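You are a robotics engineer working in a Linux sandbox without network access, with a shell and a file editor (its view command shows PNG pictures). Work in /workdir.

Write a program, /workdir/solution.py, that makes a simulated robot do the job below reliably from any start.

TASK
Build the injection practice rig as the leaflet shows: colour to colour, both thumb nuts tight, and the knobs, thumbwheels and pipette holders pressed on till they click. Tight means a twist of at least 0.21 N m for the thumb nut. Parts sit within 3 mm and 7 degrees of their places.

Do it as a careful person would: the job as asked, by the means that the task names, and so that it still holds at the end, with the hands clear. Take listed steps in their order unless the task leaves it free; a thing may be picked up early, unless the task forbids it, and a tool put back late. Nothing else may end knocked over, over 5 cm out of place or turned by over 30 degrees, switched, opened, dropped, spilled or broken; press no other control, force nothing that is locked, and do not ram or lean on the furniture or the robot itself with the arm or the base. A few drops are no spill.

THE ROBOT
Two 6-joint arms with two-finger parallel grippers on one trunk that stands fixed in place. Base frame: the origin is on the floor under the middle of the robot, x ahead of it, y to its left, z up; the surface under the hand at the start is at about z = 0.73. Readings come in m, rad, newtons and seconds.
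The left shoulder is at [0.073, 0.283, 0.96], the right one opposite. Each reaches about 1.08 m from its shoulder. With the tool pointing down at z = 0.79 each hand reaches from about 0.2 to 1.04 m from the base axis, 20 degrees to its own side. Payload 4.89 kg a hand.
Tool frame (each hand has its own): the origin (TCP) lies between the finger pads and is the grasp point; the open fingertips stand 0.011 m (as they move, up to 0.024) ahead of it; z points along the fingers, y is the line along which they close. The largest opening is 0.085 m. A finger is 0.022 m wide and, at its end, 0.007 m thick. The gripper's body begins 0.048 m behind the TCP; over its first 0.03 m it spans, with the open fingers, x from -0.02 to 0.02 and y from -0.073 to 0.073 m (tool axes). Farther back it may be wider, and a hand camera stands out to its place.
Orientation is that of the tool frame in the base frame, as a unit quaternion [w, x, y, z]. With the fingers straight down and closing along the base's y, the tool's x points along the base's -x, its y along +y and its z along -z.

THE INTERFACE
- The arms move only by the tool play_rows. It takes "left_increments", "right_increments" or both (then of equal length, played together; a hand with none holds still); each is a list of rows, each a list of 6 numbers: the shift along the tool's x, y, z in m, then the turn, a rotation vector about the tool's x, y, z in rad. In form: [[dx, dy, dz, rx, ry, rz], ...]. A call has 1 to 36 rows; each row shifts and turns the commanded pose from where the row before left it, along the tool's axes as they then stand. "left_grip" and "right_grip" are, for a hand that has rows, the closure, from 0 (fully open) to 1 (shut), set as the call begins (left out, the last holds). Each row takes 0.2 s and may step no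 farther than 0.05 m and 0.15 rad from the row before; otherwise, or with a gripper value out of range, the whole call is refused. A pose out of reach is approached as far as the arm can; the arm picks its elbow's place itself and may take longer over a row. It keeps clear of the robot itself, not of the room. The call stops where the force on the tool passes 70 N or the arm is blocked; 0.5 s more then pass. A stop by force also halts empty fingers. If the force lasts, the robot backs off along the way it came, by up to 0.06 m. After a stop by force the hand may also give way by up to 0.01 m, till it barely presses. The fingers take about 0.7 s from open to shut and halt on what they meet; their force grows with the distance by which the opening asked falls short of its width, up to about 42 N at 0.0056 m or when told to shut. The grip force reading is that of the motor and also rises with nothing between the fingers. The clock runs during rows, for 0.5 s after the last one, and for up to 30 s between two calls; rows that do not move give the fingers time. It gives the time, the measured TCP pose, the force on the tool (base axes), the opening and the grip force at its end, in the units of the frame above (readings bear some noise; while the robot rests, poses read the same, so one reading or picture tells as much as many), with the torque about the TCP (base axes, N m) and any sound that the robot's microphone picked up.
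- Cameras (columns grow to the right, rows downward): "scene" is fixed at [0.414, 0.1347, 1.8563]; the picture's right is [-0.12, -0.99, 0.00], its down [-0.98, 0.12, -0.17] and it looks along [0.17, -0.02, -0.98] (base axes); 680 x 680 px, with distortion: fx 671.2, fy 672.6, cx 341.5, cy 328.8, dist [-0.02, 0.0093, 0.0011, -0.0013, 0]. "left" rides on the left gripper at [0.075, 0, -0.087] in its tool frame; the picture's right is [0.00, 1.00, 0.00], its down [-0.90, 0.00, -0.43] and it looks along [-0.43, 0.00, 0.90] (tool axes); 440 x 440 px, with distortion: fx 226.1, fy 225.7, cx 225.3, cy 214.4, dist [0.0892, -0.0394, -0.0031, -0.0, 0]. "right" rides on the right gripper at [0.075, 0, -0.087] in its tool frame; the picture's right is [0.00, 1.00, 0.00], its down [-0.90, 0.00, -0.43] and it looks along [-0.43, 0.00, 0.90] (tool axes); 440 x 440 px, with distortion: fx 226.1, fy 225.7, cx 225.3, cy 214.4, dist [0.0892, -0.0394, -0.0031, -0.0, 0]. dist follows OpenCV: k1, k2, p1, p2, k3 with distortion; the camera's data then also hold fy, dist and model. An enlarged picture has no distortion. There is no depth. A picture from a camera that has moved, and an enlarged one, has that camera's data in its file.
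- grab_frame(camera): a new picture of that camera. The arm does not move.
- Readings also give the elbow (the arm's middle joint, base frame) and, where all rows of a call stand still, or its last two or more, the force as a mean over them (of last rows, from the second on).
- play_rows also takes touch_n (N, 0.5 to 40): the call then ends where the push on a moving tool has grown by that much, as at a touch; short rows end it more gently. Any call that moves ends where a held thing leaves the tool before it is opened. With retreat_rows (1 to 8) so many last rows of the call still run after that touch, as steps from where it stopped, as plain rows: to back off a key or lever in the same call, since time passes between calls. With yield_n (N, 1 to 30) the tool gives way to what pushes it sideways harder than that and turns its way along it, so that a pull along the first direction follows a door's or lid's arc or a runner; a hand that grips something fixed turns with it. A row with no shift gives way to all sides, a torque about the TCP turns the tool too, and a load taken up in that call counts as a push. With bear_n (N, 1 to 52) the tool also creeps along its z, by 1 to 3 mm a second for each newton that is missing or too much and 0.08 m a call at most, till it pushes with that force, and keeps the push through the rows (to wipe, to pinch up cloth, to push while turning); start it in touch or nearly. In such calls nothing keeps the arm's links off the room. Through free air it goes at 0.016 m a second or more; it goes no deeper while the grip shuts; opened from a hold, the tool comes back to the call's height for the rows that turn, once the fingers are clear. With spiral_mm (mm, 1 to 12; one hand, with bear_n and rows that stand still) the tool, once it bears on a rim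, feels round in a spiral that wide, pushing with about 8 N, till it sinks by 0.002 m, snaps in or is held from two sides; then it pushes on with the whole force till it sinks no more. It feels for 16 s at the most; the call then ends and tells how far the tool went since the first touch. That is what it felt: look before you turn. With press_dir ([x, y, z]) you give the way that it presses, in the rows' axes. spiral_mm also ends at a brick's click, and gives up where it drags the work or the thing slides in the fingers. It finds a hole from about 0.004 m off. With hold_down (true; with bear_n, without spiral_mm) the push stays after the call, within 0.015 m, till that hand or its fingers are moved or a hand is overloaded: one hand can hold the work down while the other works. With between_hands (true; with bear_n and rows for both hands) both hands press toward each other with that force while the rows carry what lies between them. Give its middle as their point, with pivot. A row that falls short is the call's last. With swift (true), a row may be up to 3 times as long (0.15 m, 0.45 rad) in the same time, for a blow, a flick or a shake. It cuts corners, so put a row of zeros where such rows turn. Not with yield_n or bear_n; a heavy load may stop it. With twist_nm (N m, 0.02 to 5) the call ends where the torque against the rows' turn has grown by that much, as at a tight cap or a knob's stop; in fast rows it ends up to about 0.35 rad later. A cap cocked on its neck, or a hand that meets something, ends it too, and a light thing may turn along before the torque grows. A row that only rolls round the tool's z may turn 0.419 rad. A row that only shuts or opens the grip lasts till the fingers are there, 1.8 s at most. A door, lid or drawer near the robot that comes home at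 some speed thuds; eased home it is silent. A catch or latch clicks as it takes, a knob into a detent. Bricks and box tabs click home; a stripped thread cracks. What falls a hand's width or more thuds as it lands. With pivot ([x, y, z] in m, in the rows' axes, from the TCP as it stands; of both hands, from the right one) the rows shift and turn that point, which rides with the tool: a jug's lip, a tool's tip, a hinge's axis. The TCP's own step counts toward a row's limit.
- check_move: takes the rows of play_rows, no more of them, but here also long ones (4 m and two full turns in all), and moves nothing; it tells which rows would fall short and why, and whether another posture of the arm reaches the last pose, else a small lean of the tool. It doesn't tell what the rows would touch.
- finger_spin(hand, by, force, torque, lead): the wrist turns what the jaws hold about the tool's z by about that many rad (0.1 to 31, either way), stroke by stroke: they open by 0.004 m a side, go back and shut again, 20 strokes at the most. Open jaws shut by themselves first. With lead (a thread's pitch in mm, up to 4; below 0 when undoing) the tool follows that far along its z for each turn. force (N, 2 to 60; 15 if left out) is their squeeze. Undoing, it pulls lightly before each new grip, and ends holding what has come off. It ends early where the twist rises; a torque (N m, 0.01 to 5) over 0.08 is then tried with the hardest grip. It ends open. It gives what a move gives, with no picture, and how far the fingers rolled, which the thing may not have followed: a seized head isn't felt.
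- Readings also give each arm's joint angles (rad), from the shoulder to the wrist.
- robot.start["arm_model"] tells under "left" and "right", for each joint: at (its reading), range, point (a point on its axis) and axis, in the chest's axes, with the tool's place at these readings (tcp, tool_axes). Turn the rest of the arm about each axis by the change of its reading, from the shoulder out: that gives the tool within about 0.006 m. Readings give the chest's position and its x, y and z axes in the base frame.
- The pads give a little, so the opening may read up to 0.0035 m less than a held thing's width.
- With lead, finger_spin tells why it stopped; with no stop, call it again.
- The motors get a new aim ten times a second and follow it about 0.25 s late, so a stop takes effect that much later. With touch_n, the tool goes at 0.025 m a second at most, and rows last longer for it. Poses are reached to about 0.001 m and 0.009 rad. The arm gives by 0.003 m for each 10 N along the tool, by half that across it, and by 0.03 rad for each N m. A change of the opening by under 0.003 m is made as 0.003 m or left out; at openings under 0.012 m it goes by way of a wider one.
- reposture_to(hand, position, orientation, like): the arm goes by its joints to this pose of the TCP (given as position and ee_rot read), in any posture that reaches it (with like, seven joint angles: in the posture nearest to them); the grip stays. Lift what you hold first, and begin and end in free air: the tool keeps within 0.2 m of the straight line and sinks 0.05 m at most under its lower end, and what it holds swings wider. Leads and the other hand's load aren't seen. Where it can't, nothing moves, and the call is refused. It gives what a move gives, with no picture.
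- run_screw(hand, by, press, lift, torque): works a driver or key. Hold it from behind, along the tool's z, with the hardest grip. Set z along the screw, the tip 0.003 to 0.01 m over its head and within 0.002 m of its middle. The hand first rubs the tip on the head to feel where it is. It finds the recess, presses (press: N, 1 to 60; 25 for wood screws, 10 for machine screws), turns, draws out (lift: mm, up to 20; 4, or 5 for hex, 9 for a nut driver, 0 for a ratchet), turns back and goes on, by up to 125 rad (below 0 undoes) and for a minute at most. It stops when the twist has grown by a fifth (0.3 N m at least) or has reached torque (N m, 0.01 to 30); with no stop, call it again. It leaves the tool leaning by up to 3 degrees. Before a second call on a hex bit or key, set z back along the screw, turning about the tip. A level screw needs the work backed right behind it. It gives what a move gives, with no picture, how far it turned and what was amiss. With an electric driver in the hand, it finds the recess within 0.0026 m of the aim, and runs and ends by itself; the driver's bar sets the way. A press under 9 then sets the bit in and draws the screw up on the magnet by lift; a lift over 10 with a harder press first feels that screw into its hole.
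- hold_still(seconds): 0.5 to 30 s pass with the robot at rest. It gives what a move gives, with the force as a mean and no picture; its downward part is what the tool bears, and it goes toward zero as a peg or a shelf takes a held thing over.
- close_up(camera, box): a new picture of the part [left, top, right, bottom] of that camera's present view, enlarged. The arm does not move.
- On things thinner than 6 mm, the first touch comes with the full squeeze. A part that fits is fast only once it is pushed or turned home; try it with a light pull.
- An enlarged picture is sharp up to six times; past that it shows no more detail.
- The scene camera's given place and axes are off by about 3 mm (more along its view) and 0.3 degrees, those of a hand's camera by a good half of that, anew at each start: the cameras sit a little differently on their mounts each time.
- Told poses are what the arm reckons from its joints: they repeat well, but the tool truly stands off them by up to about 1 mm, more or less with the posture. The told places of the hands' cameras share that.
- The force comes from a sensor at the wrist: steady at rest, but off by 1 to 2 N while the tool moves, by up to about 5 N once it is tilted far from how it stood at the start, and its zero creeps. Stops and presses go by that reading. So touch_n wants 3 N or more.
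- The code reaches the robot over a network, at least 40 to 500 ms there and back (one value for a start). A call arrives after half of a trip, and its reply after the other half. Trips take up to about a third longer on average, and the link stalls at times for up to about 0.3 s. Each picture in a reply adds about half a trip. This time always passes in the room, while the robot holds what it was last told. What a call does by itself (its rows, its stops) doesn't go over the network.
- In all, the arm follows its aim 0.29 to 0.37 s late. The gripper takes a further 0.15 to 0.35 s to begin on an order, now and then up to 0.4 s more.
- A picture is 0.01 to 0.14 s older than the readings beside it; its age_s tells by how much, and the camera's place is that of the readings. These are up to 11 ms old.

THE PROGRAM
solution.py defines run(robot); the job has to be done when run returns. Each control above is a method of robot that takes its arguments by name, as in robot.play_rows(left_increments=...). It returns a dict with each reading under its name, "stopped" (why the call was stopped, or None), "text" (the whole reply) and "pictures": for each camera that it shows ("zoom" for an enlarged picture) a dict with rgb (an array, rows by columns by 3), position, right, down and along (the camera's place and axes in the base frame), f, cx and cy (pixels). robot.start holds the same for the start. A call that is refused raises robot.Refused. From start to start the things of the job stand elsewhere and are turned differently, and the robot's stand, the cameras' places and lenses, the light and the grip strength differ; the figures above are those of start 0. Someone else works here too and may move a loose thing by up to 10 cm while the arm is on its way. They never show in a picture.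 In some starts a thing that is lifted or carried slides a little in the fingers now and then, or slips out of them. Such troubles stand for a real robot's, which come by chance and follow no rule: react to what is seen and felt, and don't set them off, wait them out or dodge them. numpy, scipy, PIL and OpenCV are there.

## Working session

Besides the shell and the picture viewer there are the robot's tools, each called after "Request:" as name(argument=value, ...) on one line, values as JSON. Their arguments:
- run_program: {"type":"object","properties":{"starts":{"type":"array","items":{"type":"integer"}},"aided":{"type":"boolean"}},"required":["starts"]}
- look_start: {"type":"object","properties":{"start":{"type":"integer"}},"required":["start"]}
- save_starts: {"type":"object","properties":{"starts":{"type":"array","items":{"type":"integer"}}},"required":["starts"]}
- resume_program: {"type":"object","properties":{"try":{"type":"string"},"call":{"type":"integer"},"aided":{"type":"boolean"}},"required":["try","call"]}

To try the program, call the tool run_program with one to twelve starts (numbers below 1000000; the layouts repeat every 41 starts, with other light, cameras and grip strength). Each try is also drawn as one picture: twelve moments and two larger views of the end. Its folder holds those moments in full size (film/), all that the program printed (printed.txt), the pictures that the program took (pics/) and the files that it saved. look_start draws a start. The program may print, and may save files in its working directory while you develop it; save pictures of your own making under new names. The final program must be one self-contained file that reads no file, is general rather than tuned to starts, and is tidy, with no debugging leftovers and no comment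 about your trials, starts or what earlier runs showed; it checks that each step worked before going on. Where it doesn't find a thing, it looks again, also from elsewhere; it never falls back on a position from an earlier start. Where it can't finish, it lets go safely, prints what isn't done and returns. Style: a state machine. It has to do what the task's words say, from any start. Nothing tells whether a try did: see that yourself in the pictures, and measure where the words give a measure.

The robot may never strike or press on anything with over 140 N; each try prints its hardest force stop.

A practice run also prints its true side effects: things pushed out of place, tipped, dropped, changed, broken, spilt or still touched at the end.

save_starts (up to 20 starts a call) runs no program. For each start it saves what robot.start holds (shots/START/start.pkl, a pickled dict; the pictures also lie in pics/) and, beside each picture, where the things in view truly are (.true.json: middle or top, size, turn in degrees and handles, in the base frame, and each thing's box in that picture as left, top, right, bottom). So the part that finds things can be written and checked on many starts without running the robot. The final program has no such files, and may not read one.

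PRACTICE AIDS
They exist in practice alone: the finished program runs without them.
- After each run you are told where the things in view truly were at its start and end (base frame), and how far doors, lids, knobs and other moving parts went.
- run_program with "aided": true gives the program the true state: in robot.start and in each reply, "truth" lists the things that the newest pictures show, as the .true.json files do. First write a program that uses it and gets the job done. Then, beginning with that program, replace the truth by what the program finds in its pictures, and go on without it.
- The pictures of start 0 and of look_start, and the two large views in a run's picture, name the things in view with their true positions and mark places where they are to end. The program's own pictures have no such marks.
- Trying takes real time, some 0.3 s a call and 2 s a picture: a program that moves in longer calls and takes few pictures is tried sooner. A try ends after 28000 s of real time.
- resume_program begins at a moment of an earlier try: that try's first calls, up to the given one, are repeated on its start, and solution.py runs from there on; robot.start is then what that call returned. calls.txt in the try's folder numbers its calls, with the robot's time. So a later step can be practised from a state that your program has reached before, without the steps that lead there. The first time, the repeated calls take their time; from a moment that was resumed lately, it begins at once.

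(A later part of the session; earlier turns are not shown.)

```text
truly, at the end (base frame, m): injection rig base middle [0.748, 0.143, 0.776], turned -91.0 degrees; riser block middle [0.724, 0.38, 0.737], turned -168.0 degrees; teal coarse drive middle [1.055, 0.401, 0.745], turned 66.0 degrees; fine drive middle [0.823, 0.362, 0.739], turned 69.0 degrees; gold holder arm middle [0.582, 0.305, 0.74], turned -52.0 degrees; teal injector barrel middle [0.859, 0.443, 0.757], turned 53.0 degrees; riser block middle [0.622, 0.104, 0.737], turned -102.0 degrees; red coarse drive middle [0.686, -0.088, 0.745], turned -12.0 degrees; fine drive middle [0.879, -0.159, 0.739], turned -85.0 degrees; gold holder arm middle [0.72, -0.197, 0.74], turned -85.0 degrees; red injector barrel middle [0.759, -0.05, 0.757], turned 74.0 degrees; round stage insert middle [0.763, 0.488, 0.737], turned -30.0 degrees; practice dish middle [0.807, -0.112, 0.736], turned -58.0 degrees; thumb nut middle [0.608, 0.173, 0.738], turned -174.0 degrees; blue drive knob middle [0.671, 0.523, 0.739], turned -157.0 degrees; black injector thumbwheel middle [0.842, 0.516, 0.738], turned 167.0 degrees
.23781681,  1.3318    ]), array([ 0.3798351 , -0.12356138,  1.3318    ]), np.float64(0.45183130569825947)) [0.438, 0.063, 0.0, 1.641, 1.705, 1.571, 0.438] [0.0808, -0.4021, 1.384]
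left None [-0.2 -0.7  0.5  0.   4.  -0. ] (array([0.353842  , 0.45239218, 1.26564698]), array([0.73788965, 0.494612  , 1.33189567]), array([0.75176763, 0.36837254, 1.33189567]), np.float64(0.10949326127753839)) [-0.119, 0.763, 0.0, 0.641, 1.401, 1.571, -0.119] [0.3531, 0.4479, 1.2671]
right None [ 0.  -0.1  0.8  0.   0.  -0. ] (array([ 0.3485426 , -0.33671135,  1.26104134]), array([ 0.7191094 , -0.22983755,  1.3312    ]), array([ 0.68391623, -0.10781116,  1.3312    ]), np.float64(0.2807867028954893)) [0.272, 0.78, 0.0, 0.613, 1.393, 1.571, 0.272] [0.346, -0.3331, 1.2621]
left None [ 0.5  0.3 -0.3  0.   2.  -2. ] (array([0.30152733, 0.37870431, 1.30751001]), array([0.67088503, 0.31537339, 1.19249661]), array([0.64942252, 0.19020006, 1.19249661]), np.float64(-0.17181071687069008)) [0.161, 0.611, 0.0, 1.258, 1.869, 1.571, 0.161] [0.3, 0.3741, 1.3079]
right None [ 0.7  0.7  0.7  0.   0.  -0. ] (array([-0.04254385, -0.41820757,  1.3726153 ]), array([ 0.34721986, -0.42463413,  1.3313    ]), array([ 0.34931359, -0.29765139,  1.3313    ]), np.float64(-0.016486846942011357)) [-0.035, -0.25, 0.0, 1.925, 1.676, 1.571, -0.035] [-0.0452, -0.4091, 1.3721]
left None [-0.  -0.2 -0.5  3.9  2.1 -1.9] (array([0.30223579, 0.37844437, 1.30698534]), array([0.67185106, 0.3148579 , 1.1929445 ]), array([0.65031902, 0.18969652, 1.1929445 ]), np.float64(1.0494477608666692)) [0.161, 0.613, 0.0, 1.255, 1.866, 1.571, -1.061] [0.3, 0.3741, 1.3079]
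right None [ 0.5  0.8  0.6  0.   0.  -0. ] (array([-0.04231673, -0.41823863,  1.37267188]), array([ 0.34745328, -0.42456134,  1.3314    ]), array([ 0.34951315, -0.29757805,  1.3314    ]), np.float64(-0.016220221947730377)) [-0.035, -0.25, 0.0, 1.923, 1.674, 1.571, -0.035] [-0.044, -0.4088, 1.3721]
left None [ 0.7 -0.1 -0.4 -3.3 -2.3  3.6] (array([0.30224806, 0.37799614, 1.30692263]), array([0.67168843, 0.31375913, 1.19267979]), array([0.64993253, 0.18863647, 1.19267979]), np.float64(-1.3903336810987281)) [0.162, 0.613, 0.0, 1.255, 1.866, 1.573, 1.381] [0.3, 0.3741, 1.3079]
right None [ 0.5  0.8  0.6  0.   0.  -0. ] (array([-0.04231673, -0.41823863,  1.37267188]), array([ 0.34745328, -0.42456134,  1.3314    ]), array([ 0.34951315, -0.29757805,  1.3314    ]), np.float64(-0.016220221947730377)) [-0.035, -0.25, 0.0, 1.923, 1.674, 1.571, -0.035] [-0.044, -0.4088, 1.3721]

start 5: the program ran to its end; ended at 30 s after 35 calls; force stops 0; side effects: none; picture: runs/007_start5/film.png
truly, at the start (base frame, m): injection rig base middle [0.581, 0.222, 0.776], turned -87.0 degrees; riser block middle [0.408, 0.416, 0.737], turned 164.0 degrees; teal coarse drive middle [0.544, 0.51, 0.745], turned -163.0 degrees; fine drive middle [0.719, 0.415, 0.739], turned -173.0 degrees; gold holder arm middle [0.344, 0.298, 0.74], turned 114.0 degrees; teal injector barrel middle [0.446, 0.533, 0.757], turned 24.0 degrees; riser block middle [0.609, -0.035, 0.737], turned -101.0 degrees; red coarse drive middle [0.432, 0.109, 0.745], turned -25.0 degrees; fine drive middle [0.43, -0.146, 0.739], turned 41.0 degrees; gold holder arm middle [0.458, -0.026, 0.74], turned 23.0 degrees; red injector barrel middle [0.763, -0.059, 0.757], turned 64.0 degrees; round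 stage insert middle [0.433, 0.257, 0.737], turned 131.0 degrees; practice dish middle [0.779, -0.117, 0.736], turned 73.0 degrees; thumb nut middle [0.703, 0.524, 0.738], turned 166.0 degrees; blue drive knob middle [0.653, 0.482, 0.739], turned 53.0 degrees; black injector thumbwheel middle [0.57, 0.619, 0.738], turned 7.0 degrees
truly, at the end (base frame, m): injection rig base middle [0.581, 0.222, 0.776], turned -87.0 degrees; riser block middle [0.408, 0.416, 0.737], turned 164.0 degrees; teal coarse drive middle [0.544, 0.51, 0.745], turned -163.0 degrees; fine drive middle [0.719, 0.415, 0.739], turned -173.0 degrees; gold holder arm middle [0.344, 0.298, 0.74], turned 114.0 degrees; teal injector barrel middle [0.446, 0.533, 0.757], turned 24.0 degrees; riser block middle [0.609, -0.035, 0.737], turned -101.0 degrees; red coarse drive middle [0.432, 0.109, 0.745], turned -25.0 degrees; fine drive middle [0.43, -0.146, 0.739], turned 41.0 degrees; gold holder arm middle [0.458, -0.026, 0.74], turned 23.0 degrees; red injector barrel middle [0.763, -0.059, 0.757], turned 64.0 degrees; round stage insert middle [0.433, 0.257, 0.737], turned 131.0 degrees; practice dish middle [0.779, -0.117, 0.736], turned 73.0 degrees; thumb nut middle [0.703, 0.524, 0.738], turned 166.0 degrees; blue drive knob middle [0.653, 0.482, 0.739], turned 53.0 degrees; black injector thumbwheel middle [0.57, 0.619, 0.738], turned 7.0 degrees
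, -0.23818086,  1.3321    ]), array([ 0.37988978, -0.12386787,  1.3321    ]), np.float64(0.45079219687801336)) [0.438, 0.063, 0.0, 1.641, 1.703, 1.571, 0.438] [0.0809, -0.4019, 1.384]
left None [-0.2  0.4  0.5  0.   0.   2. ] (array([0.35257137, 0.45277636, 1.26643837]), array([0.73676021, 0.49555388, 1.3315    ]), array([0.75081418, 0.36933388, 1.3315    ]), np.float64(0.11288826451310473)) [-0.12, 0.761, 0.0, 0.648, 1.407, 1.571, -0.12] [0.352, 0.448, 1.2682]
right None [-0.3  0.2  0.3  0.   2.  -0. ] (array([ 0.34972211, -0.33626339,  1.2594125 ]), array([ 0.71988353, -0.22953342,  1.33189169]), array([ 0.68469854, -0.10750466,  1.33189169]), np.float64(0.28071906194792284)) [0.272, 0.784, 0.0, 0.607, 1.389, 1.571, 0.272] [0.347, -0.333, 1.261]
left None [-0.2  0.1 -0.2 -0.  -2.   2. ] (array([0.14588127, 0.41348541, 1.37607823]), array([0.49091967, 0.38650874, 1.19200011]), array([0.48102045, 0.25989514, 1.19200011]), np.float64(-0.07602566364309682)) [0.065, 0.201, 0.0, 1.861, 2.061, 1.571, 0.063] [0.144, 0.4082, 1.3768]
right None [ 0.2  0.5  0.6 -2.   0.  -0. ] (array([-0.0423143 , -0.41790866,  1.37239631]), array([ 0.34746981, -0.42511406,  1.33140321]), array([ 0.34981708, -0.29813575,  1.33140321]), np.float64(-0.01848355715584407)) [-0.035, -0.25, 0.0, 1.923, 1.674, 1.569, -0.035] [-0.044, -0.409, 1.3721]
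left None [ 0.1  0.4 -0.3  0.5 -2.8 -1.9] (array([0.14597167, 0.41360942, 1.37606155]), array([0.49118044, 0.38714575, 1.19222853]), array([0.48147311, 0.26051728, 1.19222853]), np.float64(1.1433028278517257)) [0.063, 0.201, 0.0, 1.859, 2.059, 1.569, -1.157] [0.1441, 0.408, 1.3761]
right None [ 0.1  0.7 -0.2  0.   0.  -0. ] (array([-0.04208189, -0.41809355,  1.37245469]), array([ 0.34779128, -0.42461085,  1.3322    ]), array([ 0.34991397, -0.29762859,  1.3322    ]), np.float64(-0.016714891444846447)) [-0.035, -0.248, 0.0, 1.92, 1.672, 1.571, -0.035] [-0.044, -0.409, 1.3721]
left None [-0.3 -0.4  0.  -0.5 -2.8 -0.9] (array([0.14666227, 0.41332282, 1.37591365]), array([0.49174148, 0.38593868, 1.19197223]), array([0.48169484, 0.25933669, 1.19197223]), np.float64(-1.301788480376223)) [0.065, 0.202, 0.0, 1.859, 2.061, 1.573, 1.286] [0.1451, 0.4068, 1.376]
right None [ 0.1  0.7 -0.2  0.   0.  -0. ] (array([-0.04208189, -0.41809355,  1.37245469]), array([ 0.34779128, -0.42461085,  1.3322    ]), array([ 0.34991397, -0.29762859,  1.3322    ]), np.float64(-0.016714891444846447)) [-0.035, -0.248, 0.0, 1.92, 1.672, 1.571, -0.035] [-0.044, -0.409, 1.3721]

start 10: the program ran to its end; ended at 17 s after 35 calls; force stops 0; side effects: none; picture: runs/007_start10/film.png
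truly, at the start (base frame, m): injection rig base middle [0.709, 0.146, 0.776], turned -96.0 degrees; riser block middle [0.601, 0.246, 0.737], turned -104.0 degrees; teal coarse drive middle [0.56, 0.362, 0.745], turned -105.0 degrees; fine drive middle [0.688, 0.396, 0.739], turned 14.0 degrees; gold holder arm middle [0.52, 0.192, 0.74], turned -166.0 degrees; teal injector barrel middle [0.954, 0.448, 0.757], turned -110.0 degrees; riser block middle [0.606, -0.16, 0.737], turned -42.0 degrees; red coarse drive middle [0.563, -0.065, 0.745], turned -76.0 degrees; fine drive middle [0.66, -0.085, 0.739], turned 169.0 degrees; gold holder arm middle [0.899, -0.255, 0.74], turned -49.0 degrees; red injector barrel middle [0.944, -0.167, 0.757], turned -92.0 degrees; round stage insert middle [0.877, 0.318, 0.737], turned -81.0 degrees; practice dish middle [0.598, 0.158, 0.736], turned -175.0 degrees; thumb nut middle [0.779, 0.401, 0.738], turned -36.0 degrees; blue drive knob middle [0.669, 0.517, 0.739], turned 116.0 degrees; black injector thumbwheel middle [0.801, 0.338, 0.738], turned 79.0 degrees
truly, at the end (base frame, m): injection rig base middle [0.709, 0.146, 0.776], turned -96.0 degrees; riser block middle [0.601, 0.246, 0.737], turned -104.0 degrees; teal coarse drive middle [0.56, 0.362, 0.745], turned -105.0 degrees; fine drive middle [0.688, 0.396, 0.739], turned 14.0 degrees; gold holder arm middle [0.52, 0.192, 0.74], turned -166.0 degrees; teal injector barrel middle [0.954, 0.448, 0.757], turned -110.0 degrees; riser block middle [0.606, -0.16, 0.737], turned -42.0 degrees; red coarse drive middle [0.563, -0.065, 0.745], turned -76.0 degrees; fine drive middle [0.66, -0.085, 0.739], turned 169.0 degrees; gold holder arm middle [0.899, -0.255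, 0.74], turned -49.0 degrees; red injector barrel middle [0.944, -0.167, 0.757], turned -92.0 degrees; round stage insert middle [0.877, 0.318, 0.737], turned -81.0 degrees; practice dish middle [0.598, 0.158, 0.736], turned -175.0 degrees; thumb nut middle [0.779, 0.401, 0.738], turned -36.0 degrees; blue drive knob middle [0.669, 0.517, 0.739], turned 116.0 degrees; black injector thumbwheel middle [0.801, 0.338, 0.738], turned 79.0 degrees
-0.23818681,  1.33171227]), array([ 0.37991747, -0.12390896,  1.33171227]), np.float64(0.45142747042064607)) [0.438, 0.063, 0.0, 1.641, 1.705, 1.569, 0.438] [0.081, -0.4019, 1.384]
left None [ 0.1  0.5  0.4  0.   2.  -0. ] (array([0.3527718 , 0.45263484, 1.26642559]), array([0.73688718, 0.49559749, 1.33179828]), array([0.75100389, 0.3693845 , 1.33179828]), np.float64(0.11138513588323286)) [-0.12, 0.761, 0.0, 0.648, 1.407, 1.571, -0.12] [0.3521, 0.4481, 1.2679]
right None [-0.7  0.5  0.2  0.   0.  -0. ] (array([ 0.34982027, -0.33631359,  1.25944449]), array([ 0.71991879, -0.22928199,  1.3318    ]), array([ 0.68463649, -0.10728134,  1.3318    ]), np.float64(0.28151711016730535)) [0.272, 0.784, 0.0, 0.604, 1.388, 1.569, 0.272] [0.347, -0.333, 1.261]
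left None [ 0.3  0.2 -0.6  0.   0.  -0. ] (array([0.26998686, 0.38277389, 1.32768758]), array([0.63234981, 0.31867684, 1.1926    ]), array([0.61022866, 0.19361823, 1.1926    ]), np.float64(-0.17507534478810544)) [0.164, 0.522, 0.0, 1.401, 1.925, 1.571, 0.164] [0.268, 0.3779, 1.3279]
right None [ 0.3  0.7  0.3 -2.  -2.  -0. ] (array([-0.0427634 , -0.41832809,  1.37236026]), array([ 0.34704367, -0.42504284,  1.33150251]), array([ 0.34923103, -0.29806168,  1.33150251]), np.float64(-0.017222111815498015)) [-0.035, -0.25, 0.0, 1.923, 1.674, 1.569, -0.035] [-0.0451, -0.409, 1.3719]
left None [ 0.1  0.1 -0.6  1.6 -1.1  0.9] (array([0.27042226, 0.38282725, 1.32744409]), array([0.63294196, 0.31892721, 1.19268412]), array([0.61089599, 0.19385533, 1.19268412]), np.float64(1.0481253094529457)) [0.164, 0.524, 0.0, 1.4, 1.923, 1.569, -1.058] [0.2692, 0.378, 1.3279]
right None [ 0.1  0.7  0.2 -2.   0.  -0. ] (array([-0.0420899 , -0.4183428 ,  1.37252774]), array([ 0.34773129, -0.42504594,  1.33180295]), array([ 0.34991478, -0.29806471,  1.33180295]), np.float64(-0.017193757949823363)) [-0.035, -0.25, 0.0, 1.922, 1.674, 1.569, -0.035] [-0.0441, -0.409, 1.3719]
left None [ 0.1  0.1 -0.8 -0.5 -2.8 -0.9] (array([0.2702221 , 0.38243172, 1.32751848]), array([0.6326289 , 0.31780852, 1.1927997 ]), array([0.61033435, 0.19278071, 1.1927997 ]), np.float64(-1.3990607385836589)) [0.166, 0.524, 0.0, 1.4, 1.923, 1.573, 1.388] [0.2679, 0.378, 1.3281]
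right None [ 0.1  0.8  0.2 -2.   0.  -0. ] (array([-0.04205848, -0.4183697 ,  1.37253564]), array([ 0.34776359, -0.42497229,  1.3318029 ]), array([ 0.34991434, -0.2979905 ,  1.3318029 ]), np.float64(-0.016935856500100963)) [-0.035, -0.25, 0.0, 1.922, 1.674, 1.569, -0.035] [-0.0441, -0.409, 1.3719]

start 12: the program ran to its end; ended at 19 s after 35 calls; force stops 0; side effects: none; picture: runs/007_start12/film.png
truly, at the start (base frame, m): injection rig base middle [0.766, 0.056, 0.776], turned -97.0 degrees; riser block middle [0.95, 0.288, 0.737], turned 79.0 degrees; teal coarse drive middle [0.911, 0.214, 0.745], turned 4.0 degrees; fine drive middle [0.549, 0.25, 0.739], turned 39.0 degrees; gold holder arm middle [0.644, 0.425, 0.74], turned 152.0 degrees; teal injector barrel middle [0.613, 0.085, 0.757], turned -81.0 degrees; riser block middle [0.596, -0.089, 0.737], turned -41.0 degrees; red coarse drive middle [0.993, -0.267, 0.745], turned -63.0 degrees; fine drive middle [0.688, -0.244, 0.739], turned -61.0 degrees; gold holder arm middle [0.505, -0.115, 0.74], turned 74.0 degrees; red injector barrel middle [0.646, 0.007, 0.757], turned 103.0 degrees; round stage insert middle [1.08, 0.294, 0.737], turned -80.0 degrees; practice dish middle [0.883, -0.152, 0.736], turned -84.0 degrees; thumb nut middle [0.69, 0.325, 0.738], turned 74.0 degrees; blue drive knob middle [0.806, 0.292, 0.739], turned 23.0 degrees; black injector thumbwheel middle [0.75, 0.284, 0.738], turned 76.0 degrees
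truly, at the end (base frame, m): injection rig base middle [0.766, 0.056, 0.776], turned -97.0 degrees; riser block middle [0.95, 0.288, 0.737], turned 79.0 degrees; teal coarse drive middle [0.911, 0.214, 0.745], turned 4.0 degrees; fine drive middle [0.549, 0.25, 0.739], turned 39.0 degrees; gold holder arm middle [0.644, 0.425, 0.74], turned 152.0 degrees; teal injector barrel middle [0.613, 0.085, 0.757], turned -81.0 degrees; riser block middle [0.596, -0.089, 0.737], turned -41.0 degrees; red coarse drive middle [0.993, -0.267, 0.745], turned -63.0 degrees; fine drive middle [0.688, -0.244, 0.739], turned -61.0 degrees; gold holder arm middle [0.505, -0.115, 0.74], turned 74.0 degrees; red injector barrel middle [0.646, 0.007, 0.757], turned 103.0 degrees; round stage insert middle [1.08, 0.294, 0.737], turned -80.0 degrees; practice dish middle [0.883, -0.152, 0.736], turned -84.0 degrees; thumb nut middle [0.69, 0.325, 0.738], turned 74.0 degrees; blue drive knob middle [0.806, 0.292, 0.739], turned 23.0 degrees; black injector thumbwheel middle [0.75, 0.284, 0.738], turned 76.0 degrees
is now the measured one [170.9  -9.9  -4.1   2.    2.   14. ] (array([0.17682652, 0.43480991, 1.36848779]), array([0.56439768, 0.48398379, 1.33632382]), array([0.58038291, 0.35799382, 1.33632382]), np.float64(0.1402044168798458)) [-0.14, 0.279, 0.0, 1.377, 1.653, 1.569, -0.154] [0.177, 0.4302, 1.369]
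right stopped in row 7 (left hand): the arm was blocked (forearm on something outside); the commanded pose is now the measured one [110.5   0.3  -2.5  -4.    2.   -2. ] (array([ 0.24423818, -0.35800672,  1.33808804]), array([ 0.61573375, -0.23293636,  1.33455994]), array([ 0.57521187, -0.1125745 ,  1.33455994]), np.float64(0.3227466180689899)) [0.316, 0.475, 0.0, 1.107, 1.58, 1.567, 0.314] [0.243, -0.353, 1.3381]
left None [172.9  -5.8  -4.5   4.    6.    8. ] (array([0.210245  , 0.36297488, 1.35358395]), array([0.54616405, 0.2353927 , 1.19691494]), array([0.50107211, 0.11666732, 1.19691494]), np.float64(-0.3549602641616089)) [0.351, 0.384, 0.0, 1.6, 1.979, 1.566, 0.342] [0.2068, 0.3591, 1.354]
right None [112.7   1.   -2.9  -4.    6.   -0. ] (array([-0.15616656, -0.41456086,  1.32591989]), array([ 0.23559239, -0.42441366,  1.33550357]), array([ 0.23878545, -0.29745381,  1.33550357]), np.float64(-0.02515661026830198)) [-0.051, -0.541, 0.0, 2.084, 1.536, 1.567, -0.049] [-0.159, -0.402, 1.3239]
left None [  54.5 -165.    -4.5    7.2   -0.2    8.1] (array([0.20966289, 0.3632029 , 1.35383853]), array([0.54553044, 0.23565585, 1.19703055]), array([0.50044331, 0.11692864, 1.19703055]), np.float64(0.8668872715073944)) [0.353, 0.382, 0.0, 1.6, 1.977, 1.567, -0.88] [0.2061, 0.3589, 1.3539]
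right None [112.9   1.   -2.9  -4.    8.   -0. ] (array([-0.15587757, -0.41457373,  1.32609077]), array([ 0.23588101, -0.42441637,  1.3357001 ]), array([ 0.23907079, -0.29745643,  1.3357001 ]), np.float64(-0.025134344328620228)) [-0.051, -0.543, 0.0, 2.084, 1.536, 1.567, -0.049] [-0.159, -0.402, 1.3239]
left None [ 64.4 161.6  -4.6   0.5   2.8  11.9] (array([0.20859172, 0.36345482, 1.35427997]), array([0.5439645 , 0.23574591, 1.19654749]), array([0.49876921, 0.11705983, 1.19654749]), np.float64(-1.573668973761688)) [0.353, 0.38, 0.0, 1.606, 1.984, 1.567, 1.562] [0.2061, 0.359, 1.3549]
right None [112.9   1.   -2.9  -4.    8.   -0. ] (array([-0.15587757, -0.41457373,  1.32609077]), array([ 0.23588101, -0.42441637,  1.3357001 ]), array([ 0.23907079, -0.29745643,  1.3357001 ]), np.float64(-0.025134344328620228)) [-0.051, -0.543, 0.0, 2.084, 1.536, 1.567, -0.049] [-0.159, -0.402, 1.3239]

start 13: the program ran to its end; ended at 26 s after 35 calls; force stops 0; side effects: none; picture: runs/007_start13/film.png
truly, at the start (base frame, m): injection rig base middle [0.709, 0.133, 0.776], turned -91.0 degrees; riser block middle [0.837, 0.495, 0.737], turned -65.0 degrees; teal coarse drive middle [0.503, 0.37, 0.745], turned 131.0 degrees; fine drive middle [0.631, 0.505, 0.739], turned 138.0 degrees; gold holder arm middle [0.512, 0.231, 0.74], turned 114.0 degrees; teal injector barrel middle [1.033, 0.36, 0.757], turned -152.0 degrees; riser block middle [0.918, -0.187, 0.737], turned 74.0 degrees; red coarse drive middle [0.546, -0.096, 0.745], turned 118.0 degrees; fine drive middle [0.852, -0.2, 0.739], turned -46.0 degrees; gold holder arm middle [0.64, -0.18, 0.74], turned -47.0 degrees; red injector barrel middle [0.594, 0.052, 0.757], turned -82.0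 degrees; round stage insert middle [0.731, 0.355, 0.737], turned -76.0 degrees; practice dish middle [0.864, -0.064, 0.736], turned -102.0 degrees; thumb nut middle [0.692, 0.439, 0.738], turned 167.0 degrees; blue drive knob middle [0.813, 0.419, 0.739], turned 58.0 degrees; black injector thumbwheel middle [0.625, 0.339, 0.738], turned 70.0 degrees
truly, at the end (base frame, m): injection rig base middle [0.709, 0.133, 0.776], turned -91.0 degrees; riser block middle [0.837, 0.495, 0.737], turned -65.0 degrees; teal coarse drive middle [0.503, 0.37, 0.745], turned 131.0 degrees; fine drive middle [0.631, 0.505, 0.739], turned 138.0 degrees; gold holder arm middle [0.512, 0.231, 0.74], turned 114.0 degrees; teal injector barrel middle [1.033, 0.36, 0.757], turned -152.0 degrees; riser block middle [0.918, -0.187, 0.737], turned 74.0 degrees; red coarse drive middle [0.546, -0.096, 0.745], turned 118.0 degrees; fine drive middle [0.852, -0.2, 0.739], turned -46.0 degrees; gold holder arm middle [0.64, -0.18, 0.74], turned -47.0 degrees; red injector barrel middle [0.594, 0.052, 0.757], turned -82.0 degrees; round stage insert middle [0.731, 0.355, 0.737], turned -76.0 degrees; practice dish middle [0.864, -0.064, 0.736], turned -102.0 degrees; thumb nut middle [0.692, 0.439, 0.738], turned 167.0 degrees; blue drive knob middle [0.813, 0.419, 0.739], turned 58.0 degrees; black injector thumbwheel middle [0.625, 0.339, 0.738], turned 70.0 degrees
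43834,  1.33208705]), array([ 0.38024264, -0.12319184,  1.33208705]), np.float64(0.4539929501558937)) [0.44, 0.065, 0.0, 1.641, 1.705, 1.573, 0.442] [0.0821, -0.4021, 1.3838]
left None [ 0.   0.2 -0.2  0.   2.  -2. ] (array([0.35312732, 0.45269568, 1.26580891]), array([0.73706525, 0.49537491, 1.33239831]), array([0.75109638, 0.36915238, 1.33239831]), np.float64(0.10870707529153983)) [-0.12, 0.761, 0.0, 0.646, 1.405, 1.571, -0.119] [0.3521, 0.4478, 1.2681]
right None [-0.3  0.8  0.2  0.   0.   2. ] (array([ 0.3494607 , -0.33609926,  1.25949479]), array([ 0.71954766, -0.2289937 ,  1.3318    ]), array([ 0.68424185, -0.10699985,  1.3318    ]), np.float64(0.28370984530876475)) [0.272, 0.784, 0.0, 0.606, 1.389, 1.571, 0.274] [0.3469, -0.332, 1.2612]
left None [-0.4  0.4  0.3  0.   0.  -0. ] (array([0.27383561, 0.37817447, 1.32472709]), array([0.63569061, 0.30726078, 1.1917    ]), array([0.61126667, 0.18263145, 1.1917    ]), np.float64(-0.1935201323008219)) [0.183, 0.534, 0.0, 1.384, 1.92, 1.571, 0.183] [0.272, 0.3741, 1.326]
right None [-0.1  0.3  0.4  0.   0.   2. ] (array([-0.04190242, -0.41812083,  1.37252344]), array([ 0.34789607, -0.42493321,  1.3316    ]), array([ 0.35011527, -0.2979526 ,  1.3316    ]), np.float64(-0.015474883795065722)) [-0.035, -0.25, 0.0, 1.923, 1.676, 1.571, -0.033] [-0.0442, -0.4091, 1.3719]
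left None [-0.2  0.8  0.4  1.6 -1.1 -0.8] (array([0.27434321, 0.37814796, 1.32442591]), array([0.63632108, 0.30733337, 1.19168061]), array([0.61193799, 0.18269604, 1.19168061]), np.float64(1.0277684884480918)) [0.183, 0.538, 0.0, 1.381, 1.916, 1.569, -1.04] [0.272, 0.3739, 1.325]
right None [-0.3  0.4  0.2  0.   0.   2. ] (array([-0.0416862 , -0.4181517 ,  1.37257686]), array([ 0.34812945, -0.42486045,  1.3318    ]), array([ 0.35031481, -0.29787925,  1.3318    ]), np.float64(-0.015208359279185612)) [-0.035, -0.248, 0.0, 1.922, 1.674, 1.571, -0.033] [-0.0442, -0.4091, 1.3719]
left None [-0.3 -0.6  0.4  0.   0.  -0.9] (array([0.2741698 , 0.37803232, 1.32451454]), array([0.63604017, 0.30698617, 1.1916    ]), array([0.6115733 , 0.18236526, 1.1916    ]), np.float64(-1.4164633409196175)) [0.183, 0.536, 0.0, 1.382, 1.918, 1.571, 1.407] [0.272, 0.3739, 1.325]
right None [-0.3  0.4  0.2  0.   0.   2. ] (array([-0.0416862 , -0.4181517 ,  1.37257686]), array([ 0.34812945, -0.42486045,  1.3318    ]), array([ 0.35031481, -0.29787925,  1.3318    ]), np.float64(-0.015208359279185612)) [-0.035, -0.248, 0.0, 1.922, 1.674, 1.571, -0.033] [-0.0442, -0.4091, 1.3719]

start 14: the program ran to its end; ended at 23 s after 35 calls; force stops 0; side effects: none; picture: runs/007_start14/film.png
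truly, at the start (base frame, m): injection rig base middle [0.766, 0.27, 0.776], turned -83.0 degrees; riser block middle [0.819, 0.608, 0.737], turned 150.0 degrees; teal coarse drive middle [0.687, 0.621, 0.745], turned 8.0 degrees; fine drive middle [0.496, 0.404, 0.739], turned -136.0 degrees; gold holder arm middle [0.633, 0.241, 0.74], turned -145.0 degrees; teal injector barrel middle [0.764, 0.553, 0.757], turned -118.0 degrees; riser block middle [0.646, 0.164, 0.737], turned -109.0 degrees; red coarse drive middle [0.642, -0.159, 0.745], turned -141.0 degrees; fine drive middle [0.658, 0.032, 0.739], turned -136.0 degrees; gold holder arm middle [0.901, -0.056, 0.74], turned -97.0 degrees; red injector barrel middle [0.933, 0.042, 0.757], turned -131.0 degrees; round stage insert middle [0.86, 0.459, 0.737], turned -83.0 degrees; practice dish middle [0.849, 0.071, 0.736], turned -54.0 degrees; thumb nut middle [0.9, 0.637, 0.738], turned -65.0 degrees; blue drive knob middle [0.604, 0.449, 0.739], turned -10.0 degrees; black injector thumbwheel middle [0.65, 0.482, 0.738], turned 101.0 degrees
truly, at the end (base frame, m): injection rig base middle [0.766, 0.27, 0.776], turned -83.0 degrees; riser block middle [0.819, 0.608, 0.737], turned 150.0 degrees; teal coarse drive middle [0.687, 0.621, 0.745], turned 8.0 degrees; fine drive middle [0.496, 0.404, 0.739], turned -136.0 degrees; gold holder arm middle [0.633, 0.241, 0.74], turned -145.0 degrees; teal injector barrel middle [0.764, 0.553, 0.757], turned -118.0 degrees; riser block middle [0.646, 0.164, 0.737], turned -109.0 degrees; red coarse drive middle [0.642, -0.159, 0.745], turned -141.0 degrees; fine drive middle [0.658, 0.032, 0.739], turned -136.0 degrees; gold holder arm middle [0.901, -0.056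, 0.74], turned -97.0 degrees; red injector barrel middle [0.933, 0.042, 0.757], turned -131.0 degrees; round stage insert middle [0.86, 0.459, 0.737], turned -83.0 degrees; practice dish middle [0.849, 0.071, 0.736], turned -54.0 degrees; thumb nut middle [0.9, 0.637, 0.738], turned -65.0 degrees; blue drive knob middle [0.604, 0.449, 0.739], turned -10.0 degrees; black injector thumbwheel middle [0.65, 0.482, 0.738], turned 101.0 degrees
0.23744967,  1.3321    ]), array([ 0.37967679, -0.1232472 ,  1.3321    ]), np.float64(0.4527854105183515)) [0.44, 0.063, 0.0, 1.641, 1.705, 1.571, 0.44] [0.0809, -0.402, 1.3839]
left None [-0.3  0.4  0.6  0.   2.   2. ] (array([0.35325517, 0.45270328, 1.26587073]), array([0.73732472, 0.49553401, 1.33159826]), array([0.75140027, 0.36931642, 1.33159826]), np.float64(0.11305907077414444)) [-0.12, 0.763, 0.0, 0.644, 1.403, 1.571, -0.12] [0.3518, 0.4481, 1.267]
right None [ 0.1  0.8  0.   0.   0.  -0. ] (array([ 0.34906749, -0.33624834,  1.2600844 ]), array([ 0.71919244, -0.22901186,  1.332     ]), array([ 0.68385016, -0.10702857,  1.332     ]), np.float64(0.28200879335782036)) [0.274, 0.782, 0.0, 0.607, 1.389, 1.571, 0.274] [0.3469, -0.3318, 1.261]
left None [ 0.1  0.5 -0.2  0.   0.   2. ] (array([0.29254731, 0.42247312, 1.3157255 ]), array([0.6645551 , 0.42642939, 1.1922    ]), array([0.66590565, 0.29943657, 1.1922    ]), np.float64(0.01263450666165562)) [-0.021, 0.576, 0.0, 1.318, 1.892, 1.571, -0.021] [0.292, 0.4181, 1.3161]
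right None [ 0.7  1.2 -0.2 -0.  -2.  -0. ] (array([-0.04294666, -0.41846058,  1.37234041]), array([ 0.34692848, -0.42429061,  1.33199954]), array([ 0.34882738, -0.29730481,  1.33199954]), np.float64(-0.014952454380792098)) [-0.033, -0.25, 0.0, 1.922, 1.674, 1.571, -0.033] [-0.0448, -0.4089, 1.3721]
left None [ 0.4 -0.1 -0.3  1.6 -1.1  0.9] (array([0.29259251, 0.42257077, 1.31569525]), array([0.66468032, 0.42668334, 1.19241609]), array([0.66608393, 0.2996911 , 1.19241609]), np.float64(1.2336519050241892)) [-0.021, 0.576, 0.0, 1.316, 1.89, 1.571, -1.243] [0.292, 0.4181, 1.3161]
right None [ 0.5  1.3 -0.3  0.   0.  -0. ] (array([-0.04224172, -0.41850019,  1.37251592]), array([ 0.34764797, -0.42421957,  1.3323    ]), array([ 0.34951076, -0.29723324,  1.3323    ]), np.float64(-0.014668174088569243)) [-0.033, -0.25, 0.0, 1.92, 1.672, 1.571, -0.031] [-0.0441, -0.41, 1.3721]
left None [-0.1  0.4 -0.3 -1.6 -1.1 -5.3] (array([0.29265349, 0.42224434, 1.31565758]), array([0.66475818, 0.42583391, 1.19241303]), array([0.66598325, 0.29883982, 1.19241303]), np.float64(-1.217374754714966)) [-0.019, 0.576, 0.0, 1.318, 1.892, 1.573, 1.206] [0.2909, 0.4177, 1.3161]
right None [ 0.4  1.3 -0.3  0.   0.  -0. ] (array([-0.04213863, -0.41850209,  1.37254146]), array([ 0.34774844, -0.42421996,  1.3323    ]), array([ 0.34961075, -0.29723361,  1.3323    ]), np.float64(-0.01466439161383559)) [-0.033, -0.25, 0.0, 1.92, 1.672, 1.571, -0.031] [-0.0441, -0.41, 1.3721]

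start 16: the program ran to its end; ended at 19 s after 35 calls; force stops 0; side effects: none; picture: runs/007_start16/film.png
truly, at the start (base frame, m): injection rig base middle [0.698, 0.144, 0.776], turned -90.0 degrees; riser block middle [0.781, 0.5, 0.737], turned -139.0 degrees; teal coarse drive middle [0.547, 0.33, 0.745], turned 159.0 degrees; fine drive middle [0.581, 0.225, 0.739], turned 68.0 degrees; gold holder arm middle [0.651, 0.423, 0.74], turned -179.0 degrees; teal injector barrel middle [0.764, 0.36, 0.757], turned 21.0 degrees; riser block middle [0.55, -0.243, 0.737], turned 6.0 degrees; red coarse drive middle [0.731, -0.141, 0.745], turned 49.0 degrees; fine drive middle [0.496, 0.083, 0.739], turned -116.0 degrees; gold holder arm middle [0.574, 0.081, 0.74], turned -145.0 degrees; red injector barrel middle [0.546, -0.09, 0.757], turned -113.0 degrees; round stage insert middle [0.868, 0.345, 0.737], turned -77.0 degrees; practice dish middle [0.897, -0.129, 0.736], turned 7.0 degrees; thumb nut middle [0.475, 0.522, 0.738], turned 103.0 degrees; blue drive knob middle [0.563, 0.411, 0.739], turned -104.0 degrees; black injector thumbwheel middle [0.884, 0.443, 0.738], turned -150.0 degrees
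truly, at the end (base frame, m): injection rig base middle [0.698, 0.144, 0.776], turned -90.0 degrees; riser block middle [0.781, 0.5, 0.737], turned -139.0 degrees; teal coarse drive middle [0.547, 0.33, 0.745], turned 159.0 degrees; fine drive middle [0.581, 0.225, 0.739], turned 68.0 degrees; gold holder arm middle [0.651, 0.423, 0.74], turned -179.0 degrees; teal injector barrel middle [0.764, 0.36, 0.757], turned 21.0 degrees; riser block middle [0.55, -0.243, 0.737], turned 6.0 degrees; red coarse drive middle [0.731, -0.141, 0.745], turned 49.0 degrees; fine drive middle [0.496, 0.083, 0.739], turned -116.0 degrees; gold holder arm middle [0.574, 0.081, 0.74], turned -145.0 degrees; red injector barrel middle [0.546, -0.09, 0.757], turned -113.0 degrees; round stage insert middle [0.868, 0.345, 0.737], turned -77.0 degrees; practice dish middle [0.897, -0.129, 0.736], turned 7.0 degrees; thumb nut middle [0.475, 0.522, 0.738], turned 103.0 degrees; blue drive knob middle [0.563, 0.411, 0.739], turned -104.0 degrees; black injector thumbwheel middle [0.884, 0.443, 0.738], turned -150.0 degrees
-0.23864201,  1.3318125 ]), array([ 0.38016119, -0.12429268,  1.3318125 ]), np.float64(0.45013568417537364)) [0.436, 0.063, 0.0, 1.641, 1.705, 1.569, 0.436] [0.081, -0.4021, 1.3839]
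left None [-0.1 -0.3  0.4  0.   2.  -0. ] (array([0.35313614, 0.45237901, 1.26591287]), array([0.73721091, 0.49491937, 1.3317983 ]), array([0.751192  , 0.36869128, 1.3317983 ]), np.float64(0.11031075683523646)) [-0.119, 0.761, 0.0, 0.644, 1.405, 1.571, -0.12] [0.3522, 0.448, 1.2679]
right None [-0.4  0.  -0.1 -2.   0.  -0. ] (array([ 0.34915983, -0.33681232,  1.26002818]), array([ 0.7194441 , -0.23019497,  1.33204418]), array([ 0.68430416, -0.10815324,  1.33204418]), np.float64(0.28035097470194204)) [0.272, 0.782, 0.0, 0.607, 1.389, 1.569, 0.272] [0.3471, -0.3329, 1.2619]
left None [ 0.1 -0.1 -0.2  0.   0.  -0. ] (array([0.26217193, 0.38284232, 1.33193789]), array([0.62242354, 0.31684161, 1.1922    ]), array([0.59953715, 0.19192079, 1.1922    ]), np.float64(-0.18119778011995594)) [0.171, 0.501, 0.0, 1.435, 1.937, 1.571, 0.171] [0.26, 0.378, 1.3329]
right None [-0.1  0.7 -0.1 -2.  -2.  -0. ] (array([-0.04238704, -0.41834075,  1.37250366]), array([ 0.34744701, -0.42504556,  1.3319025 ]), array([ 0.34963098, -0.29806434,  1.3319025 ]), np.float64(-0.01719544957089386)) [-0.035, -0.25, 0.0, 1.922, 1.674, 1.569, -0.035] [-0.0451, -0.4089, 1.3717]
left None [ 0.2  0.1 -0.3  1.6 -1.1  0.9] (array([0.26224131, 0.38306387, 1.33192216]), array([0.62264123, 0.31745326, 1.1923831 ]), array([0.5998948 , 0.19250687, 1.1923831 ]), np.float64(1.0425220940317097)) [0.171, 0.503, 0.0, 1.435, 1.936, 1.569, -1.052] [0.26, 0.378, 1.3329]
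right None [ 0.1  0.6 -0.1 -2.   0.  -0. ] (array([-0.04214696, -0.41831985,  1.37256302]), array([ 0.34770011, -0.4251205 ,  1.332103  ]), array([ 0.34991521, -0.29813982,  1.332103  ]), np.float64(-0.017442680014952604)) [-0.035, -0.25, 0.0, 1.922, 1.672, 1.569, -0.035] [-0.0442, -0.4089, 1.372]
left None [-0.1  0.1 -0.2 -1.6 -1.1  0.8] (array([0.26239279, 0.38275717, 1.3318092 ]), array([0.62273175, 0.31666095, 1.19234192]), array([0.59981868, 0.19174501, 1.19234192]), np.float64(-1.40237244100034)) [0.171, 0.503, 0.0, 1.435, 1.936, 1.573, 1.393] [0.26, 0.378, 1.3329]
right None [ 0.1  0.6 -0.1 -2.   0.  -0. ] (array([-0.04214696, -0.41831985,  1.37256302]), array([ 0.34770011, -0.4251205 ,  1.332103  ]), array([ 0.34991521, -0.29813982,  1.332103  ]), np.float64(-0.017442680014952604)) [-0.035, -0.25, 0.0, 1.922, 1.672, 1.569, -0.035] [-0.0442, -0.4089, 1.372]

start 19: the program ran to its end; ended at 17 s after 35 calls; force stops 0; side effects: none; picture: runs/007_start19/film.png
truly, at the start (base frame, m): injection rig base middle [0.488, 0.253, 0.776], turned -10.0 degrees; riser block middle [0.653, 0.593, 0.737], turned 74.0 degrees; teal coarse drive middle [0.525, 0.58, 0.745], turned -130.0 degrees; fine drive middle [0.548, 0.469, 0.739], turned 150.0 degrees; gold holder arm middle [0.769, 0.463, 0.74], turned 172.0 degrees; teal injector barrel middle [0.654, 0.497, 0.757], turned -101.0 degrees; riser block middle [0.549, -0.093, 0.737], turned 36.0 degrees; red coarse drive middle [0.676, 0.073, 0.745], turned -162.0 degrees; fine drive middle [0.764, 0.063, 0.739], turned 166.0 degrees; gold holder arm middle [0.48, 0.087, 0.74], turned 60.0 degrees; red injector barrel middle [0.909, -0.062, 0.757], turned 162.0 degrees; round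 stage insert middle [0.866, 0.482, 0.737], turned 103.0 degrees; practice dish middle [0.55, 0.054, 0.736], turned -165.0 degrees; thumb nut middle [0.87, 0.596, 0.738], turned 11.0 degrees; blue drive knob middle [0.822, 0.576, 0.739], turned 106.0 degrees; black injector thumbwheel middle [0.638, 0.414, 0.738], turned -142.0 degrees
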